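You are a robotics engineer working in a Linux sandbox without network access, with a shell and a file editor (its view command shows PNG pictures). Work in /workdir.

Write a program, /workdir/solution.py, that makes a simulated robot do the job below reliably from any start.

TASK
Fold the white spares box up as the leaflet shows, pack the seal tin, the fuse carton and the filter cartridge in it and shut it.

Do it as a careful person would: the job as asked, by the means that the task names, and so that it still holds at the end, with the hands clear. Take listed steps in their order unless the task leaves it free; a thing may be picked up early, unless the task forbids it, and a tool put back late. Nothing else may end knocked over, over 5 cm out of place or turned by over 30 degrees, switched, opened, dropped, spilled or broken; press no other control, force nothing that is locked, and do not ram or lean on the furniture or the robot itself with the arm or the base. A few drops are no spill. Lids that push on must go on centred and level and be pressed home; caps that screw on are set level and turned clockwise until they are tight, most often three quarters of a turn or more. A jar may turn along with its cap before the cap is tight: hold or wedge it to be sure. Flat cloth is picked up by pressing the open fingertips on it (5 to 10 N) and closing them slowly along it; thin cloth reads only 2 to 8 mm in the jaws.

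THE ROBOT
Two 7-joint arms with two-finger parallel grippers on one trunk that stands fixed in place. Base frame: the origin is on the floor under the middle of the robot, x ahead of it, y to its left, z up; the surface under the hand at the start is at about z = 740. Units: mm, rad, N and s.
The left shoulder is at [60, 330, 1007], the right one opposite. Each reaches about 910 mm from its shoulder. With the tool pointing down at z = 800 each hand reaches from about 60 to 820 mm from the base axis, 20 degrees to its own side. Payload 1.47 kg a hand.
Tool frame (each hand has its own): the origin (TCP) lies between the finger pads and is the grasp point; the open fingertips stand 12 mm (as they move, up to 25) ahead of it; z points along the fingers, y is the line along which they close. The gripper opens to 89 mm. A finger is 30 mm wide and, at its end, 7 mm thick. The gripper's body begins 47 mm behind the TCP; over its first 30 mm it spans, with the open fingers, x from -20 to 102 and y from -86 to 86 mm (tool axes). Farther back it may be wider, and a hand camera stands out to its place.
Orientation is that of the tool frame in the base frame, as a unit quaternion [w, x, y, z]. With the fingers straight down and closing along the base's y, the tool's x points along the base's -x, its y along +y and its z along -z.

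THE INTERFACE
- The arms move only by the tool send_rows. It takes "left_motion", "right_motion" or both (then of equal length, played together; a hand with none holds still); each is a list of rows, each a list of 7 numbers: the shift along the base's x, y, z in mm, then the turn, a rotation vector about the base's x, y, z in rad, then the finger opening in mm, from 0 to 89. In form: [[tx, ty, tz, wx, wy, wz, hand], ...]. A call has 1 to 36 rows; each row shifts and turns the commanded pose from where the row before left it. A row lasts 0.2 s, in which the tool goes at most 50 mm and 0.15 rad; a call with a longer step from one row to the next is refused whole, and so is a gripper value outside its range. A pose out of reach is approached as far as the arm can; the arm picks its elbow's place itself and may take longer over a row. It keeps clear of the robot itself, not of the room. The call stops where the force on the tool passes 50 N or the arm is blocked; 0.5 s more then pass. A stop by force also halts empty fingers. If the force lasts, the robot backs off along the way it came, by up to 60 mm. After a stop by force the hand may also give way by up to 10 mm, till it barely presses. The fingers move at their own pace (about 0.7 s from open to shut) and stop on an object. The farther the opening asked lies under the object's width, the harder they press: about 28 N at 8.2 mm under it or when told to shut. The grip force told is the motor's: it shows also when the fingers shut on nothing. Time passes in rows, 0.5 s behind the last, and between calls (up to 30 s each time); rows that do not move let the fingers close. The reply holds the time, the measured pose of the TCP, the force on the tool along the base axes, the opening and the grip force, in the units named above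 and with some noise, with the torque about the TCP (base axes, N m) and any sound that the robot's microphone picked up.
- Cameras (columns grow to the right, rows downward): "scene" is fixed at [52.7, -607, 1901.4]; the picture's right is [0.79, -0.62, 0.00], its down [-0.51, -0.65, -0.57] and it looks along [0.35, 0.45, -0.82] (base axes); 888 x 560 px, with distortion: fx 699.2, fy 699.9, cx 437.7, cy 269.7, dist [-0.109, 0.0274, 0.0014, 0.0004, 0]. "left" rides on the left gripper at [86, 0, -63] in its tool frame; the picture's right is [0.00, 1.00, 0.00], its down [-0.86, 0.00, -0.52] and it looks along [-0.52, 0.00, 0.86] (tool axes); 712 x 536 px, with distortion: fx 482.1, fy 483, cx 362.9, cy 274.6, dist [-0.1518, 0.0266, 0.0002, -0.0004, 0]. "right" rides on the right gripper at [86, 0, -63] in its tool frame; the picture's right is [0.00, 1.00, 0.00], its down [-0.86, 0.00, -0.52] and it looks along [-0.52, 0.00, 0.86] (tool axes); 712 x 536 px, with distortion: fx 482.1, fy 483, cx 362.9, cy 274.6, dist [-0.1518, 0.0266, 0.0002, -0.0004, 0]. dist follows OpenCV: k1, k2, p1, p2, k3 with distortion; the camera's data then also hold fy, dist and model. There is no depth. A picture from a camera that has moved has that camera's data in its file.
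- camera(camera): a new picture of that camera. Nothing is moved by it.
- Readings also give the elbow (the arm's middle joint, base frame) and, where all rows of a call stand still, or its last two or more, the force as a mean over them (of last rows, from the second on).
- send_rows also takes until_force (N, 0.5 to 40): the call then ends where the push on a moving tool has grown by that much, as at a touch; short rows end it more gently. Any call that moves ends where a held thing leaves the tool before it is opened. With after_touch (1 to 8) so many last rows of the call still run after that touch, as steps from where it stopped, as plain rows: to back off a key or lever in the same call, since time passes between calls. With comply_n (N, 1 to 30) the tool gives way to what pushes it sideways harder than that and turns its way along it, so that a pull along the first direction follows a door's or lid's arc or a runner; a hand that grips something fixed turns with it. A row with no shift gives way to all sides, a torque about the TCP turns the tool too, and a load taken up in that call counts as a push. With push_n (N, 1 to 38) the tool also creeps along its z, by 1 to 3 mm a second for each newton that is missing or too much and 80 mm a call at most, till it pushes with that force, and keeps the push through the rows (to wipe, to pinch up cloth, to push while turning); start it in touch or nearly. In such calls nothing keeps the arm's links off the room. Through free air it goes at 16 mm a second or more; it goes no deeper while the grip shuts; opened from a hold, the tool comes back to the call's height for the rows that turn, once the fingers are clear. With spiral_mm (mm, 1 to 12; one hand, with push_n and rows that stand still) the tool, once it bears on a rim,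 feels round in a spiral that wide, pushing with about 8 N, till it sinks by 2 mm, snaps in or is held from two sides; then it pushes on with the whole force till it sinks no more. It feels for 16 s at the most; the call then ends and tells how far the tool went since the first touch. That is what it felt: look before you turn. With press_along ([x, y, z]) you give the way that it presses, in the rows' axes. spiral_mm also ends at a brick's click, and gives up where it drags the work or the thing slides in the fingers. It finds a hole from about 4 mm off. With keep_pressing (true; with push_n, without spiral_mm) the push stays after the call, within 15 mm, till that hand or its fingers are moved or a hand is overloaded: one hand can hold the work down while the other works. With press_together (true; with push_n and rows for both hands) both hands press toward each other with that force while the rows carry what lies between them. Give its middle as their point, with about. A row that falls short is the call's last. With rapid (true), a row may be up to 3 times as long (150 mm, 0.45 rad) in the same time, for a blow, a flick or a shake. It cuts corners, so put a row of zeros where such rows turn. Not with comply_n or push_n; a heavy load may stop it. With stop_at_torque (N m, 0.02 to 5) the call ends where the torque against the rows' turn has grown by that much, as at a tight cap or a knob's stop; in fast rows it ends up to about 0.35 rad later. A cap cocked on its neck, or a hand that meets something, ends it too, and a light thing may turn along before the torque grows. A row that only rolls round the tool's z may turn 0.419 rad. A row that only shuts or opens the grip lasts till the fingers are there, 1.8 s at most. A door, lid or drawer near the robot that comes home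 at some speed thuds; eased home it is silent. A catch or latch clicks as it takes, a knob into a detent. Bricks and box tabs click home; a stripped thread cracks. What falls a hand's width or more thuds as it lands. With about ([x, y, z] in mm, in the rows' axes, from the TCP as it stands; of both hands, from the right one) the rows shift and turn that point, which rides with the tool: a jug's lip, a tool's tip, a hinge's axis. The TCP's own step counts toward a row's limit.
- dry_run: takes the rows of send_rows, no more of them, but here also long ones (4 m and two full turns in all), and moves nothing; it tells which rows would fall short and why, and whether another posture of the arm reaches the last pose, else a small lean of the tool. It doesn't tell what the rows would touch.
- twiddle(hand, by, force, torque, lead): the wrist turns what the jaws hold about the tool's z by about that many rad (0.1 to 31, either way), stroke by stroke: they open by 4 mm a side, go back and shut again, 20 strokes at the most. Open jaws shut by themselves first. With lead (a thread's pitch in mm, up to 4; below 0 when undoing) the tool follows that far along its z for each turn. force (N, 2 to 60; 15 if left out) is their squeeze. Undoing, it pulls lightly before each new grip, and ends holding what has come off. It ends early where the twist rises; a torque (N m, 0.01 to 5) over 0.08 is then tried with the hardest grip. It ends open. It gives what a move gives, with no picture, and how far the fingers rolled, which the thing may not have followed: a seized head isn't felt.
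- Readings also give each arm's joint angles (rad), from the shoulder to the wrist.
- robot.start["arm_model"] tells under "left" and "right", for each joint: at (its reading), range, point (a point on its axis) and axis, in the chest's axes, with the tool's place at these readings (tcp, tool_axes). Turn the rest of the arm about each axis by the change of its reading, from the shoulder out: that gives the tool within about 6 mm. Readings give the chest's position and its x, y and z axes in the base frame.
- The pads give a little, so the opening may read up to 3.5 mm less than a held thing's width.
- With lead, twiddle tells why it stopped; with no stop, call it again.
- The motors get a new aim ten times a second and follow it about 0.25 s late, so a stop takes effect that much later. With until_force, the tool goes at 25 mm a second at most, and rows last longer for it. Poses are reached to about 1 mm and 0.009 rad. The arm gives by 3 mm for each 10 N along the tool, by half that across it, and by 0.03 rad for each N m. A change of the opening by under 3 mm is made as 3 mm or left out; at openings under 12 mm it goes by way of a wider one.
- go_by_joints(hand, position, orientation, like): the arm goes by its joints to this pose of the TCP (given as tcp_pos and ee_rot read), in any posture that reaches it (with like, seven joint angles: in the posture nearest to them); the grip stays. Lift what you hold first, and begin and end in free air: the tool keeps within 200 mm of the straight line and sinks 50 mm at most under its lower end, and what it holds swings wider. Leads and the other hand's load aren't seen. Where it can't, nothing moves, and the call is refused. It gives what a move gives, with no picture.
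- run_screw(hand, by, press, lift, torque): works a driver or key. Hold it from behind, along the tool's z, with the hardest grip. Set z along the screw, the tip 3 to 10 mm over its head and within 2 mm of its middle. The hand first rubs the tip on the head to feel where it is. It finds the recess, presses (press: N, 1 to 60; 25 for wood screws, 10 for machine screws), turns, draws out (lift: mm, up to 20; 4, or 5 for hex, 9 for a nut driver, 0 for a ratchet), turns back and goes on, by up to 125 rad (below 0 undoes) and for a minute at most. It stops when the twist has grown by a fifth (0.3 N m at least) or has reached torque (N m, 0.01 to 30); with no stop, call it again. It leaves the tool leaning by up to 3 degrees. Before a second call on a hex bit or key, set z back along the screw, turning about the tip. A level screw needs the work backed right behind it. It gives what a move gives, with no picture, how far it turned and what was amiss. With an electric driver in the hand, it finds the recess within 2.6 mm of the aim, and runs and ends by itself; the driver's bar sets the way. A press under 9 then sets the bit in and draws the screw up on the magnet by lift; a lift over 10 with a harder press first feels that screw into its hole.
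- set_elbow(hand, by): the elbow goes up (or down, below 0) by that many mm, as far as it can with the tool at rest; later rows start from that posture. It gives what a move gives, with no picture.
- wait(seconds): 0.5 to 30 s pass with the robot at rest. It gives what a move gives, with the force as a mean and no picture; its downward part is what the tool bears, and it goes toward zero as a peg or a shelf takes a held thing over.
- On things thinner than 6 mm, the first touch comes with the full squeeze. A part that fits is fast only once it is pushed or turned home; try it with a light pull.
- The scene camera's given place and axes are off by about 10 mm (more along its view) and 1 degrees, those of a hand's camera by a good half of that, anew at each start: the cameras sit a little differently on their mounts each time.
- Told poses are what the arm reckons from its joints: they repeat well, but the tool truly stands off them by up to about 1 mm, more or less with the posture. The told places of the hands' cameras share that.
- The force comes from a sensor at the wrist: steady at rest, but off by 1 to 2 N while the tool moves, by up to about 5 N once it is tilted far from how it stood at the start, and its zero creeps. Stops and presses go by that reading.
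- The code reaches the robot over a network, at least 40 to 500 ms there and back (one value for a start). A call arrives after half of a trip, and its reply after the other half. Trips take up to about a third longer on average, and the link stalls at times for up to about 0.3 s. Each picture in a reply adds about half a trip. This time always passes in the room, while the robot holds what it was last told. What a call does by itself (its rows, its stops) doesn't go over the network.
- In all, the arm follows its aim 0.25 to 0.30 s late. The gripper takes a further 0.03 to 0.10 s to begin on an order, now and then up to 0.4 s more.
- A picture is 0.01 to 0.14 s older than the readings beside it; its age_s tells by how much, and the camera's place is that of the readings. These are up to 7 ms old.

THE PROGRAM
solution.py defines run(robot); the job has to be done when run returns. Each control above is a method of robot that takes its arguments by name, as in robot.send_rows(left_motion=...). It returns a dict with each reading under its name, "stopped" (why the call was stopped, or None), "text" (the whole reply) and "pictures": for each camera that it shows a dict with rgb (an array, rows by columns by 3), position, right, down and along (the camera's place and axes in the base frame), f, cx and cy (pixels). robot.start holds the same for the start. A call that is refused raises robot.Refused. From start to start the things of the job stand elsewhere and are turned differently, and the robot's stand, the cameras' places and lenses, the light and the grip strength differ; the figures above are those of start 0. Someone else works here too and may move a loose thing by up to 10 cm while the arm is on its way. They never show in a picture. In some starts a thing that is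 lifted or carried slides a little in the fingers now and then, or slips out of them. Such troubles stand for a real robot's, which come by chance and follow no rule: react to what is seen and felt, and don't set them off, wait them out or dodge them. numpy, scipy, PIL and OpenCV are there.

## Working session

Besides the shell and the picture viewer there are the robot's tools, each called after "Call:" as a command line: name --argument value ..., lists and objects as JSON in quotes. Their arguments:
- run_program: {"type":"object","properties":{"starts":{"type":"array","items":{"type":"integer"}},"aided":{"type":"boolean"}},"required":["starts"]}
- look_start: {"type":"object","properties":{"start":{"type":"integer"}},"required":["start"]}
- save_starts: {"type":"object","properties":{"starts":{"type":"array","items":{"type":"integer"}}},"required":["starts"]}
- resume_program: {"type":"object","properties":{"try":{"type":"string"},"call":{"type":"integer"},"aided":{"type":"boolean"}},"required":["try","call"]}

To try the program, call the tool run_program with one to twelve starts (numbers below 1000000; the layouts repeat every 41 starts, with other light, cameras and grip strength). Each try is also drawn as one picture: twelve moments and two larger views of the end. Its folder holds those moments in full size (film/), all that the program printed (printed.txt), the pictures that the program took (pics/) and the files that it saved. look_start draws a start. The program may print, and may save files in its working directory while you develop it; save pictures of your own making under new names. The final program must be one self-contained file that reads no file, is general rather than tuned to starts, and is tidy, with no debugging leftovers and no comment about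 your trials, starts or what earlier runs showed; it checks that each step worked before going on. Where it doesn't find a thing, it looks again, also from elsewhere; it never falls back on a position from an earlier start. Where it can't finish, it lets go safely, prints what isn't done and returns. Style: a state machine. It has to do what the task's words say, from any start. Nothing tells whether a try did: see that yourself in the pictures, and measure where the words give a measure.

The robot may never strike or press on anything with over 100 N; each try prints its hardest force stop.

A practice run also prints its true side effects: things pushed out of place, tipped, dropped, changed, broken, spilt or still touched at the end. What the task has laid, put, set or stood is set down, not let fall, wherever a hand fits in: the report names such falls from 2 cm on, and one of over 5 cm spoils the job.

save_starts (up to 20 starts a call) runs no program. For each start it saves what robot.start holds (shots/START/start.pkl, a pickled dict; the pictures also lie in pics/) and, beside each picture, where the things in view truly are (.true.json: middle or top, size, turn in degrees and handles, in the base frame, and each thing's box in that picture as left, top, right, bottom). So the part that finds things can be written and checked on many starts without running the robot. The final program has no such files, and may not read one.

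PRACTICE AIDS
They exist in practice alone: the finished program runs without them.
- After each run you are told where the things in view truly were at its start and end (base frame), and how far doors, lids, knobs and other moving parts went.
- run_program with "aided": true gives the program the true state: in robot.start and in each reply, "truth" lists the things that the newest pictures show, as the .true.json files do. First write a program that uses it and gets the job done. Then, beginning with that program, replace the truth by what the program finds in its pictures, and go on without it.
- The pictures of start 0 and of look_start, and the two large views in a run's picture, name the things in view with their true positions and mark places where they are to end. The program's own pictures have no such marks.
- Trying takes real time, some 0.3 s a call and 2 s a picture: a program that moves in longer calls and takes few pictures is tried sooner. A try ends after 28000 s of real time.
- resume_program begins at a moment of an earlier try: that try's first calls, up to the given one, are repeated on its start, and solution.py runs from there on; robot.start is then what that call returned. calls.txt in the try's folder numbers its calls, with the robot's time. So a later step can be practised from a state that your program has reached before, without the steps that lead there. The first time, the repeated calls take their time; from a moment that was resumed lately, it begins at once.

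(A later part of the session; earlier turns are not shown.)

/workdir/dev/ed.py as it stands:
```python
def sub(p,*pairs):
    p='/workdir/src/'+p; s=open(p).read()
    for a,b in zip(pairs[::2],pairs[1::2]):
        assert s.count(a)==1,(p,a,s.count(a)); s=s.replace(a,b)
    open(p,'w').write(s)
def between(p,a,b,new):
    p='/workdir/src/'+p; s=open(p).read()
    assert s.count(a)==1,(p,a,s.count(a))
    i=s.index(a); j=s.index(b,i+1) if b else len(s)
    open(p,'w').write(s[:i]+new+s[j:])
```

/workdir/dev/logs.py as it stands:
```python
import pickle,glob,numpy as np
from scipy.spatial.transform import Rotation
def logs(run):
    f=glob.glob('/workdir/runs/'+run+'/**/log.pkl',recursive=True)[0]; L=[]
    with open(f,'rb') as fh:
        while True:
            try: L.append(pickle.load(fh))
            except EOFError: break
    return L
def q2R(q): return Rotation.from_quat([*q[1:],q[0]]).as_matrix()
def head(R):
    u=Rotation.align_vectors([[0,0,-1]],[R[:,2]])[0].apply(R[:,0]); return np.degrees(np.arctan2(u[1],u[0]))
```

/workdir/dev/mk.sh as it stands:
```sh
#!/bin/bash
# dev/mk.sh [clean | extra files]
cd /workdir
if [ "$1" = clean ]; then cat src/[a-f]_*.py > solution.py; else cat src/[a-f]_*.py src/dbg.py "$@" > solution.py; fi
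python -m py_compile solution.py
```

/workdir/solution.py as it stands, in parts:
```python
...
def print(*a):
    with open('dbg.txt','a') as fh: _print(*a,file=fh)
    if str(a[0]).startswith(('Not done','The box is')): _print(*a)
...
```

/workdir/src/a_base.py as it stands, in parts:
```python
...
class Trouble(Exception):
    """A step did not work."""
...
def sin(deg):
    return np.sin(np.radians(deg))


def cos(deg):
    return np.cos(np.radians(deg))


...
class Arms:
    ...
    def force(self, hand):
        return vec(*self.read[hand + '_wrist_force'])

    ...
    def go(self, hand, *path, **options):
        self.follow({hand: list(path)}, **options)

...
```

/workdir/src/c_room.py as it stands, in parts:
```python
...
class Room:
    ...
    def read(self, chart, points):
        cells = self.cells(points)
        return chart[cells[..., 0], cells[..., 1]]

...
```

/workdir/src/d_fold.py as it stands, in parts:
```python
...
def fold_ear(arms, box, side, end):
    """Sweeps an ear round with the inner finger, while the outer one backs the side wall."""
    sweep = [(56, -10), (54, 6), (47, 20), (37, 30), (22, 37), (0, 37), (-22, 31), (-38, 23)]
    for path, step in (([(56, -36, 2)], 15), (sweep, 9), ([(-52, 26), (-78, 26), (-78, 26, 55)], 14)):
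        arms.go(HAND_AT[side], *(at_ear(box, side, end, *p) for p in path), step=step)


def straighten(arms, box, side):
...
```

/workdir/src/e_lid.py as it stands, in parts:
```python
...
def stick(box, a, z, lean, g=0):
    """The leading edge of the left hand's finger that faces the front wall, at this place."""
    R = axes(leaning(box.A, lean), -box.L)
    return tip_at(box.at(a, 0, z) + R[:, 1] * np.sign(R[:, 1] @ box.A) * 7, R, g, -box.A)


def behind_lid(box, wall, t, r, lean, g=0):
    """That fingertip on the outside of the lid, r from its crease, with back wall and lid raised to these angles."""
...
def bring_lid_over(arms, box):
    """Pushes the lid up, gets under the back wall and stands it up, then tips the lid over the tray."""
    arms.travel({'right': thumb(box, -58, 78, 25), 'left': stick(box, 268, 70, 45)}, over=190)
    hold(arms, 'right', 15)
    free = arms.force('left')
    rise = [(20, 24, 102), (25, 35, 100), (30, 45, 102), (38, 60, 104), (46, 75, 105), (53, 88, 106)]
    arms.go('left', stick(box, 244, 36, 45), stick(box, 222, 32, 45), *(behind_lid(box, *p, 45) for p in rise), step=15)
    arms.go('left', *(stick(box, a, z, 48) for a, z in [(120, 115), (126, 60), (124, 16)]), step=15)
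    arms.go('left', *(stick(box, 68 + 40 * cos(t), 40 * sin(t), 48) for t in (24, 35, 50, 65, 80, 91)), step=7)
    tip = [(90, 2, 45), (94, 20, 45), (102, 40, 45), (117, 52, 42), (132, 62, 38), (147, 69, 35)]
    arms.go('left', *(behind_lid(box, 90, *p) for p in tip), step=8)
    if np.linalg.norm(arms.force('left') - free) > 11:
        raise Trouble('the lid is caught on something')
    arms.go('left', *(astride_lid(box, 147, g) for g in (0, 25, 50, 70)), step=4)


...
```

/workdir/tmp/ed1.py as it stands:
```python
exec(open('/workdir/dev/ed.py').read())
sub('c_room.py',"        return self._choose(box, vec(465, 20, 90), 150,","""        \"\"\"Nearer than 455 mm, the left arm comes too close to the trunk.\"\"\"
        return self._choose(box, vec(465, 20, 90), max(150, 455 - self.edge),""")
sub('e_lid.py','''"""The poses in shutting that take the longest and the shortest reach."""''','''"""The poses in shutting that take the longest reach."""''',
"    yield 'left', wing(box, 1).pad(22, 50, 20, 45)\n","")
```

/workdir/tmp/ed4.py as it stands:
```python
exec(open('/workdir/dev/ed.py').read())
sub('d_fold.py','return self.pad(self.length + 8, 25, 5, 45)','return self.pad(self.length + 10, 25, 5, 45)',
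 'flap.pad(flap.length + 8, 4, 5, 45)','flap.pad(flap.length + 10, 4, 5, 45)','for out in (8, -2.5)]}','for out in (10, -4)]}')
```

```bash
cd /workdir && grep "STOP.*slide" runs/07[03]*/dbg.txt | cut -c1-200; diff <(sed -n '/^def on_blank/,/^# ----/p' runs/070_start13/solution.py) <(sed -n '/^def on_blank/,/^# ----/p' runs/091_start339/solution.py);  diff <(sed -n '/^def on_blank/,/^# ----/p' runs/073_start1/solution.py) <(sed -n '/^def on_blank/,/^# ----/p' runs/091_start339/solution.py); cat > tmp/g.py <<'E'
import sys,glob,os; sys.path.insert(0,'/workdir/dev')
from logs import *
np.set_printoptions(precision=1,suppress=True,linewidth=200)
for pat in sys.argv[1:]:
  for d in sorted(glob.glob('/workdir/runs/%s_*'%pat)):
    prev=None
    for n,name,kw,r in logs(os.path.basename(d)):
        if r['stack'][-1:]==['slide'] and len(kw.get('left_motion',[]))>3 and 'right_motion' in kw:
            L=np.array(kw['left_motion']); R=np.array(kw['right_motion'])
            v=np.linalg.norm((L[:,:2]+R[:,:2])/2,axis=1)
            print(os.path.basename(d),n,'vmax %.0f'%v.max(),'jump %.0f'%np.diff(np.r_[0,v]).max(),'sum',(L[:,:2]+R[:,:2]).sum(0)/2,'turn %.0f'%np.degrees(L[:,5].sum()),'f0 %.0f %.0f'%(prev['left_wrist_force'][2],prev['right_wrist_force'][2]),'f',np.array(r['left_wrist_force']),np.array(r['right_wrist_force']),'STOP' if r['stopped'] else '')
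        if name!='camera': prev=r
E
python tmp/g.py 090 091
```

```text
runs/070_start13/dbg.txt:   STOP #26 stopped in row 13 (right hand): the force on the tool passed its limit at 50 N (the readin ['drag', 'slide_blank']
runs/070_start3/dbg.txt:   STOP #130 stopped in row 29 (left hand): the force on the tool passed its limit at 50 N (the reading ['drag', 'slide_blank']
runs/073_start1/dbg.txt:   STOP #24 stopped in row 4 (left hand): the force on the tool passed its limit at 50 N (the readings ['drag', 'slide_blank']
runs/073_start3/dbg.txt:   STOP #159 stopped in row 23 (right hand): the force on the tool passed its limit at 50 N (the readin ['drag', 'slide_blank']
1,6c1,9
< def on_blank(hand, place, middle, z):
<     """Shut fingers over the blank at `place`, set so that they stand well when it is at `middle`."""
<     point = middle.o + Y * 108 * OUTWARD[hand]
<     reach = (point - SHOULDER[hand]) * (1, 1, 0)
<     R = axes(leaning(-unit(reach), np.interp(np.linalg.norm(reach), [540, 700], [0, 20])), reach)
<     return tip_at(place.world(middle.local(point)) + Z * z, place.R @ middle.R.T @ R, 0)
---
> def on_blank(middle, place, z):
>     """Both hands' shut fingers over the flat blank at `place`, set so that they stand well when it is at `middle`."""
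>     poses = {}
>     for hand in HANDS:
>         point = middle.o + Y * 108 * OUTWARD[hand]
>         reach = (point - SHOULDER[hand]) * (1, 1, 0)
>         R = axes(leaning(-unit(reach), np.interp(np.linalg.norm(reach), [540, 700], [0, 20])), reach)
>         poses[hand] = tip_at(place.world(middle.local(point)) + Z * z, place.R @ middle.R.T @ R, 0)
>     return poses
9,12c12,21
< def slide_blank(arms, way):
<     """Presses both hands on the blank and leads it through these places."""
<     middle = Place(*np.mean([numbers(way[0]), numbers(way[-1])], axis=0))
<     for hand in HANDS:
---
> def on_base(place, z):
>     """The left hand's open fingers over the base, between walls that are up."""
>     return {'left': tip_at(place.at(0, 0, z), axes(-Z, place.A), 70)}
> 
> 
> def slide(arms, way, touch):
>     """Presses the hands on the card where `touch` puts them, and leads it through these places."""
>     first = touch(way[0], 0)
>     free = {hand: arms.force(hand) for hand in first}
>     for hand in first:
14,17c23,27
<     offset = {h: arms.aim[h].p - on_blank(h, way[0], middle, 0).p for h in HANDS}
<     arms.follow({h: [moved(on_blank(h, place, middle, 0), offset[h]) for place in way[1:]] for h in HANDS},
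<                 step=14, swing=0.08)
<     arms.release(*HANDS)
---
>     offset = {hand: arms.aim[hand].p - pose.p for hand, pose in first.items()}
>     arms.follow({h: [moved(touch(place, 0)[h], offset[h]) for place in way[1:]] for h in first}, step=14, swing=0.08)
>     lag = {hand: (free[hand] - arms.force(hand)) * vec(1, 1, 0) / STIFFNESS for hand in first}
>     arms.follow({hand: [moved(arms.aim[hand], lag[hand])] for hand in first})
>     arms.release(*first)
1,6c1,9
< def on_blank(hand, place, middle, z):
<     """Shut fingers over the blank at `place`, set so that they stand well when it is at `middle`."""
<     point = middle.o + Y * 108 * OUTWARD[hand]
<     reach = (point - SHOULDER[hand]) * (1, 1, 0)
<     R = axes(leaning(-unit(reach), np.interp(np.linalg.norm(reach), [540, 700], [0, 20])), reach)
<     return tip_at(place.world(middle.local(point)) + Z * z, place.R @ middle.R.T @ R, 0)
---
> def on_blank(middle, place, z):
>     """Both hands' shut fingers over the flat blank at `place`, set so that they stand well when it is at `middle`."""
>     poses = {}
>     for hand in HANDS:
>         point = middle.o + Y * 108 * OUTWARD[hand]
>         reach = (point - SHOULDER[hand]) * (1, 1, 0)
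>         R = axes(leaning(-unit(reach), np.interp(np.linalg.norm(reach), [540, 700], [0, 20])), reach)
>         poses[hand] = tip_at(place.world(middle.local(point)) + Z * z, place.R @ middle.R.T @ R, 0)
>     return poses
9,12c12,21
< def slide_blank(arms, way):
<     """Presses both hands on the blank and leads it through these places."""
<     middle = Place(*np.mean([numbers(way[0]), numbers(way[-1])], axis=0))
<     for hand in HANDS:
---
> def on_base(place, z):
>     """The left hand's open fingers over the base, between walls that are up."""
>     return {'left': tip_at(place.at(0, 0, z), axes(-Z, place.A), 70)}
> 
> 
> def slide(arms, way, touch):
>     """Presses the hands on the card where `touch` puts them, and leads it through these places."""
>     first = touch(way[0], 0)
>     free = {hand: arms.force(hand) for hand in first}
>     for hand in first:
14,17c23,27
<     offset = {h: arms.aim[h].p - on_blank(h, way[0], middle, 0).p for h in HANDS}
<     arms.follow({h: [moved(on_blank(h, place, middle, 0), offset[h]) for place in way[1:]] for h in HANDS},
<                 step=14, swing=0.08)
<     arms.release(*HANDS)
---
>     offset = {hand: arms.aim[hand].p - pose.p for hand, pose in first.items()}
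>     arms.follow({h: [moved(touch(place, 0)[h], offset[h]) for place in way[1:]] for h in first}, step=14, swing=0.08)
>     lag = {hand: (free[hand] - arms.force(hand)) * vec(1, 1, 0) / STIFFNESS for hand in first}
>     arms.follow({hand: [moved(arms.aim[hand], lag[hand])] for hand in first})
>     arms.release(*first)
090_start17 29 vmax 5 jump 4 sum [-38.2  15.7] turn -18 f0 9 11 f [3.2 1.1 8.2] [ 4.7 -0.4 10.9] 
090_start17 47 vmax 3 jump 2 sum [-9.   2.6] turn -5 f0 10 7 f [3.4 0.3 7.5] [3.4 1.  7.8] 
090_start17 65 vmax 0 jump 0 sum [-1.5  1.2] turn -2 f0 10 7 f [-3.  -2.2 11. ] [ 3.7 -1.   8.3] 
090_start28 24 vmax 12 jump 8 sum [-62.7 -52.1] turn 5 f0 10 8 f [3.4 2.6 8.5] [-4.1  1.5  9.3] 
090_start28 41 vmax 7 jump 5 sum [-20.8 -13.8] turn 1 f0 11 8 f [ 3.   1.9 10. ] [3.4 2.3 8.1] 
090_start29 25 vmax 11 jump 7 sum [-36.1   4.4] turn -18 f0 10 11 f [-4.8 -1.1 12.9] [ 3.7 -2.9 10.5] 
090_start29 42 vmax 4 jump 3 sum [-13.3   1.7] turn -5 f0 9 8 f [-5.6 -1.7 14.1] [ 4.5 -1.   8.3] 
090_start43 23 vmax 11 jump 11 sum [-106.4    4.2] turn 9 f0 10 8 f [ 5.7  3.7 11.1] [-3.7  1.7 10.1] 
090_start43 41 vmax 9 jump 6 sum [-28.1   8.7] turn 1 f0 10 7 f [5.3 1.5 7.7] [-0.5 -1.4 10.6] 
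090_start46 24 vmax 12 jump 8 sum [37.5  0.4] turn 8 f0 11 7 f [-3.9 -0.9 11.5] [-4.5 -1.7 11.4] 
090_start46 43 vmax 2 jump 1 sum [ 6.6 -0. ] turn 3 f0 10 12 f [2.9 1.5 7.4] [-5.2  0.6 11.8] 
090_start62 24 vmax 12 jump 12 sum [59.1 -9.5] turn -3 f0 10 7 f [-6.2  0.1 12.6] [2.5 0.2 8.4] 
090_start62 42 vmax 3 jump 2 sum [ 8.3 -1.9] turn -0 f0 10 8 f [-5.1  1.5 12.5] [-4.   1.4  9. ] 
090_start65 24 vmax 10 jump 8 sum [76.2 45.1] turn 18 f0 10 7 f [-4.7 -3.  12.7] [-3.8 -3.7 12.2] 
090_start65 43 vmax 3 jump 2 sum [2.9 3.3] turn 6 f0 10 12 f [-1.1 -4.5  9.9] [-3.5 -4.2 13.3] 
091_start130 24 vmax 6 jump 4 sum [20.4 11.2] turn -7 f0 10 7 f [-5.1 -2.6 12.2] [ 4.2 -1.4  8.2] 
091_start170 23 vmax 13 jump 13 sum [-68.2 -12.5] turn 15 f0 9 9 f [3.9 2.3 8.9] [-4.2  1.3 11.1] 
091_start170 41 vmax 7 jump 4 sum [-21.6  -6.6] turn 3 f0 9 8 f [3.2 0.8 8.3] [3.9 0.5 8.1] 
091_start208 54 vmax 14 jump 14 sum [-90.5 -44.8] turn 57 f0 11 8 f [ 4.7  0.9 10.3] [-3.6 -3.2 11.7] 
091_start208 72 vmax 5 jump 4 sum [-40.6 -22.9] turn 61 f0 10 9 f [ 4.9  4.4 11.9] [-4.2 -2.1 10.5] 
091_start208 89 vmax 5 jump 3 sum [-51.  -39.8] turn 60 f0 10 8 f [ 3.3  3.5 13.7] [-4.5 -0.5 10.3] 
091_start208 107 vmax 12 jump 6 sum [-19.4 -76.1] turn 40 f0 10 11 f [-0.2  0.2 -0.1] [-0.8 -0.8  1. ] STOP
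091_start208 129 vmax 12 jump 7 sum [-12.5 -40.8] turn 13 f0 10 8 f [-0.7  5.7 11. ] [-0.1  2.1  8.2] 
091_start208 146 vmax 3 jump 2 sum [-6.7 -9.3] turn 4 f0 9 9 f [ 2.5  2.8 11.3] [1.  1.7 7.7] 
091_start258 41 vmax 10 jump 10 sum [-35.7  20.3] turn 17 f0 10 11 f [-2.7 -2.8 12.4] [-2.6 -3.8 12.7] 
091_start258 60 vmax 4 jump 3 sum [-14.4  -2. ] turn 5 f0 10 12 f [ 3.8 -0.2  7.2] [ 3.4 -0.8  9. ] 
091_start296 26 vmax 13 jump 8 sum [-73.6 101.5] turn -45 f0 10 12 f [ 2.2 -3.1  9.5] [ 2.1 -4.2  9.9] 
091_start296 44 vmax 7 jump 4 sum [-24.4  17.6] turn -14 f0 9 12 f [ 3.8 -0.9  8.3] [ 3.9 -1.4  9.4] 
091_start296 63 vmax 2 jump 1 sum [-6.4  3.9] turn -3 f0 9 12 f [ 3.1 -2.1  7.1] [ 3.8 -0.6  9. ] 
091_start339 27 vmax 10 jump 10 sum [45.8 18.6] turn -5 f0 11 12 f [ 0.1 -0.3  1.1] [ 0.2  0.1 -0.1] STOP
091_start339 50 vmax 12 jump 8 sum [38.8 17.5] turn -4 f0 10 10 f [-5.3 -1.4 12. ] [ 3.8 -0.9  8.4] 
091_start339 67 vmax 2 jump 2 sum [7.4 3.1] turn -1 f0 10 7 f [-3.6 -2.8 11.1] [-1.6 -1.8 11. ] 
091_start385 27 vmax 11 jump 7 sum [-76.5   7.5] turn -5 f0 10 12 f [3.3 0.3 9.7] [ 4.4 -1.4 10.1] 
091_start430 38 vmax 8 jump 8 sum [-47.5 -54.1] turn -57 f0 10 8 f [-3.6  2.2 10.7] [ 5.2  0.3 10.8] 
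091_start430 55 vmax 6 jump 4 sum [-46.8  -1.5] turn -59 f0 11 8 f [-5.1  1.1 12.8] [ 4.5 -3.8 12.5] 
091_start430 74 vmax 3 jump 2 sum [-24.2  40.1] turn -62 f0 10 12 f [-5.3  1.1 11.9] [ 3.1 -2.7 10.1] 
091_start430 93 vmax 3 jump 2 sum [-15.3  17.9] turn -25 f0 11 12 f [3.4 1.1 7.8] [3.3 1.2 9.6] 
091_start430 111 vmax 3 jump 2 sum [-9.3  4.4] turn -9 f0 11 8 f [3.4 0.2 8.4] [2.6 1.5 7.5] 
091_start473 69 vmax 9 jump 8 sum [-67.8 -55. ] turn -14 f0 10 12 f [2.1 3.5 9.7] [ 3.5  3.5 11.1] 
091_start473 86 vmax 6 jump 4 sum [-16.9  -7.7] turn -3 f0 9 9 f [1.8 2.7 9.2] [2.8 1.7 7.1] 
091_start505 27 vmax 11 jump 5 sum [ 60.2 112.9] turn -29 f0 9 12 f [-0.1 -0.3  0.5] [0.3 0.  0.5] STOP
091_start505 49 vmax 13 jump 8 sum [44.4 79.5] turn -10 f0 9 9 f [-4.1 -3.5 12.2] [-3.2 -5.3 14.1] 
091_start505 67 vmax 3 jump 2 sum [ 4.5 12.2] turn -2 f0 9 8 f [-1.8 -4.3 10.2] [-1.2 -4.6 11.3] 
091_start543 24 vmax 14 jump 8 sum [-33.6 -46.9] turn 16 f0 11 8 f [ 1.9  4.6 11.4] [1.9 1.4 7.7] 
091_start543 41 vmax 3 jump 2 sum [-10.6  -8.3] turn 5 f0 10 7 f [3.4 1.7 8.6] [2.2 1.9 7. ] 
```

```bash
cd /workdir && cat > tmp/g.py <<'E'
import sys,glob,os; sys.path.insert(0,'/workdir/dev')
from logs import *
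np.set_printoptions(precision=1,suppress=True,linewidth=200)
for pat in sys.argv[1:]:
  for d in sorted(glob.glob('/workdir/runs/%s_*'%pat)):
    s=''
    for n,name,kw,r in logs(os.path.basename(d)):
        st=r['stack']
        if 'bring_lid_over' in st and name!='camera':
            if st[-1]!='bring_lid_over': free=np.array(r['left_wrist_force'])
            else: s+=' %.1f'%np.linalg.norm(np.array(r['left_wrist_force'])-free)
    print(os.path.basename(d),s)
E
python tmp/g.py 088 090 091; python dev/log.py 091_start543 337 400 | grep -E "press_lid|lower" | cut -c1-200;  python dev/log.py 091_start339 200 240 | grep -E "take|travel" | cut -c1-260
```

```text
088_start1  0.7 0.3 3.0 2.7 1.9
088_start14  0.6 0.8 2.9 2.6 1.4
088_start15  0.9 1.1 3.2 2.1 2.0
088_start26  0.8 0.8 3.4 1.8 1.4
088_start27  1.0 0.6 3.1 1.9 1.4
088_start28  1.7 0.9 13.5 1.9
088_start29  1.1 0.5 3.3 1.8 1.9
088_start65  1.0 0.6 3.1 1.9 1.2
090_start17  1.0 0.4 2.6 2.6 1.8
090_start28  0.9 0.9 2.8 2.0 1.6
090_start29  1.0 0.7 2.8 2.4 1.4
090_start43  1.1 0.5 2.9 1.6 1.7
090_start46  0.9 1.0 2.7 2.1 2.2
090_start60  1.0 0.4 2.2 2.2 2.0
090_start62  1.2 0.4 2.6 3.8 1.8
090_start65  1.1 1.1 2.9 1.9 1.8
091_start123  1.0 1.0 2.9 2.6 1.9
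091_start130  1.0 0.6 2.9 2.8 2.0
091_start170  0.9 0.7 2.5 2.3 2.0
091_start208  1.0 1.2 3.3 5.8 1.8
091_start258  0.7 0.5 2.6 1.5 1.5
091_start296  0.7 0.8 3.6 2.2 1.8
091_start339  0.7 0.2 2.2 2.3 2.2
091_start385  1.2 0.9 3.2 2.2 2.2
091_start430  0.9 0.6 2.5 2.4 1.2
091_start473  1.0 0.7 2.5 2.3 2.2
091_start505  1.0 0.7 2.8 2.5 1.7
091_start543  1.5 0.6 19.6 44.3 0.2 0.2 2.7 0.9 3.4
346 t629 tuck_lid.press_lid |l 38,-1,39 f=0,0,2 w70.7   | BW=87 lid=86 LF=92 tin@430,-106,13
347 t631 tuck_lid.press_lid |r -56,-1,72 f=0,-0,0 w40.0   | lid=87 LF=91
348 t632 press_lid.lower |r -57,-1,67 f=-0,0,3 w40.3 STOP  | 
349 t634 press_lid.lower |r -57,-2,67 f=-0,-0,4 w40.0 STOP  | IW=91 RLW=97 cart@506,-108,13
350 t636 press_lid.shift |l 69,-1,69 f=-0,0,-0 w70.0   | @464,-72,91
351 t638 press_lid.shift |r -57,-1,76 f=0,-1,0 w40.0   | 
352 t640 tuck_lid.press_lid |l 109,-1,199 f=-0,0,-0 w70.0 |r -96,-0,205 f=0,-0,0 w39.6   | 
367 t667 tuck_lid.press_lid |l 38,-1,39 f=1,1,6 w70.4   | lid=87 LF=91 tin@431,-108,13
368 t668 tuck_lid.press_lid |r -57,-0,72 f=0,-0,0 w39.6   | 
369 t670 press_lid.lower |r -57,-0,67 f=-0,1,3 w39.6 STOP  | 
370 t672 press_lid.lower |r -57,-1,67 f=-0,0,4 w39.6 STOP  | 
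371 t674 press_lid.shift |l 68,-1,68 f=0,0,0 w68.8   | 
372 t675 press_lid.shift |r -57,0,76 f=0,-0,0 w39.6   | 
373 t677 tuck_lid.press_lid |l 109,-2,198 f=0,0,-0 w68.8 |r -98,1,206 f=0,-0,0 w39.6   | 
388 t704 tuck_lid.press_lid |l 39,-1,38 f=2,2,7 w70.4   | BW=88 cart@466,-79,13
389 t706 tuck_lid.press_lid |r -57,-0,72 f=0,-1,1 w40.0   | BW=87
390 t707 press_lid.lower |r -57,-1,68 f=-0,1,3 w40.0 STOP  | lid=87 LF=91 cart@507,-117,13
391 t709 press_lid.lower |r -57,-1,67 f=-0,1,5 w40.0 STOP  | IW=92
392 t711 press_lid.shift |l 69,-1,68 f=-0,0,0 w68.8   | 
393 t712 press_lid.shift |r -57,0,76 f=0,-1,0 w40.0   | 
394 t714 tuck_lid.press_lid |l 110,-2,198 f=-0,-0,0 w68.8 |r -98,1,205 f=0,-1,0 w40.0   | 
210 t422 look.travel |l -79,94,341 f=-1,-1,-0 w88.9 |r -81,-94,341 f=0,-1,0 w88.9   | 
215 t432 take.travel |l 0,223,358 f=-1,-1,-0 w88.9 |r 115,-219,81 f=-0,-0,0 w74.9   | 
217 t434 pack.take |r 117,-224,29 f=0,0,0 w61.9   | tin@641,-268,10
218 t436 take.lower |r 117,-225,9 f=0,0,0 w61.9   | tin@642,-270,10
219 t438 take.shift |r 117,-225,5 f=0,0,0 w40.7   | 
222 t445 back_off.travel |l -112,383,359 f=-1,-1,1 w88.9 |r -113,-458,359 f=-0,-0,0 w88.9   | 
225 t451 look.travel |l -81,94,341 f=-1,-1,-0 w88.9 |r -81,-94,340 f=-0,-1,1 w88.9   | 
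230 t458 take.travel |l -0,222,358 f=-0,-1,-0 w88.9 |r 151,-304,80 f=0,-0,0 w73.7   | 
232 t460 pack.take |r 155,-309,30 f=0,-0,1 w61.6   | 
233 t462 take.lower |r 155,-309,10 f=0,-0,0 w61.6   | 
234 t464 take.shift |r 155,-310,7 f=0,0,0 w49.8   | tin@643,-270,10
```

```bash
cd /workdir && cp -r src old/src_091 && python - <<'E'
exec(open('/workdir/dev/ed.py').read())
sub('d_fold.py','''    """Sweeps an ear round with the inner finger, while the outer one backs the side wall."""
    sweep = [(56, -10), (54, 6), (47, 20), (37, 30), (22, 37), (0, 37), (-22, 31), (-38, 23)]
''','''    """Sweeps an ear round with the inner finger, while the outer one backs the side wall.

    A back ear is folded farther: one that stands out over the back wall jams it.
    """
    sweep = [(56, -10), (54, 6), (47, 20), (37, 30), (22, 37), (0, 37), (-22, 31), (-38, 23)] + [(-38, 14)] * (end > 0)
''')
sub('e_lid.py','''    free = arms.force('left')
    rise =''','''    free = arms.force('left')

    def push(path, step):
        arms.go('left', *path, step=step)
        if np.linalg.norm(arms.force('left') - free) > 10:
            raise Trouble('the lid is caught on something')

    rise =''',
'''    arms.go('left', stick(box, 244, 36, 45), stick(box, 222, 32, 45), *(behind_lid(box, *p, 45) for p in rise), step=15)
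    arms.go('left', *(stick(box, a, z, 48) for a, z in [(120, 115), (126, 60), (124, 16)]), step=15)
    arms.go('left', *(stick(box, 68 + 40 * cos(t), 40 * sin(t), 48) for t in (24, 35, 50, 65, 80, 91)), step=7)
''','''    push([stick(box, 244, 36, 45), stick(box, 222, 32, 45), *(behind_lid(box, *p, 45) for p in rise)], 15)
    push([stick(box, a, z, 48) for a, z in [(120, 115), (126, 60), (124, 16)]], 15)
    push([stick(box, 68 + 40 * cos(t), 40 * sin(t), 48) for t in (24, 35, 50, 65, 80, 91)], 7)
''','''    arms.go('left', *(behind_lid(box, 90, *p) for p in tip), step=8)
    if np.linalg.norm(arms.force('left') - free) > 11:
        raise Trouble('the lid is caught on something')
''','''    push([behind_lid(box, 90, *p) for p in tip], 8)
''','''for h in first}, step=14, swing=0.08)''','''for h in first}, step=6, swing=0.06)''')
E
dev/mk.sh; awk 'length>120' src/[a-f]*.py
```

```text
                st=[fr.name for fr in traceback.extract_stack()[:-1] if fr.filename.endswith('solution.py') and fr.name not in('run','send','follow','go','w','<lambda>','<listcomp>','note')]
                d={k:v for k,v in r.items() if k not in('pictures','text')}; d['stack']=st; d['box']=numbers(JOB.box) if JOB.box else None
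                if why and 'as much as was asked' not in why and 'left the tool' not in why: print('   STOP #%d'%_calls[0],why[:90],st[-3:])
    s=['%s=%.0f'%(''.join(w[0] for w in n.split()[3:]).upper() if len(n.split())>4 else n.split()[3],t['now']) for n,t in sorted(T.items()) if 'now' in t and abs(t['now'])>=1 and n.startswith('white')]
            if b and self.box and name.startswith(('inspect','survey')): e='err %.0f,%.0f,%.1f'%(*(self.box.o[:2]-b['centre'][:2]),wrap(self.box.deg-b['yaw']-90))
            print('%s #%d t%.0f %s'%(name,_calls[0],self.arms.read['time_s'],e),' '.join(x for x in a if x not in _prev)); _prev[:]=a
            with open('state_%03d.pkl'%_calls[0],'wb') as fh: pickle.dump(dict(lens={h:(l.fix,l.gain) for h,l in self.lenses.items()},box=self.box and numbers(self.box),spares={n:numbers(p) for n,p in self.spares.items()},undone=self.undone,fallen=self.fallen,folded=self.folded,floor=self.arms.floor,heard=self.arms.heard),fh)
                with open('room.pkl','wb') as fh: pickle.dump((np.packbits(self.room.open),self.room.edge,{n:numbers(p) for n,p in self.spares.items()}),fh)
```

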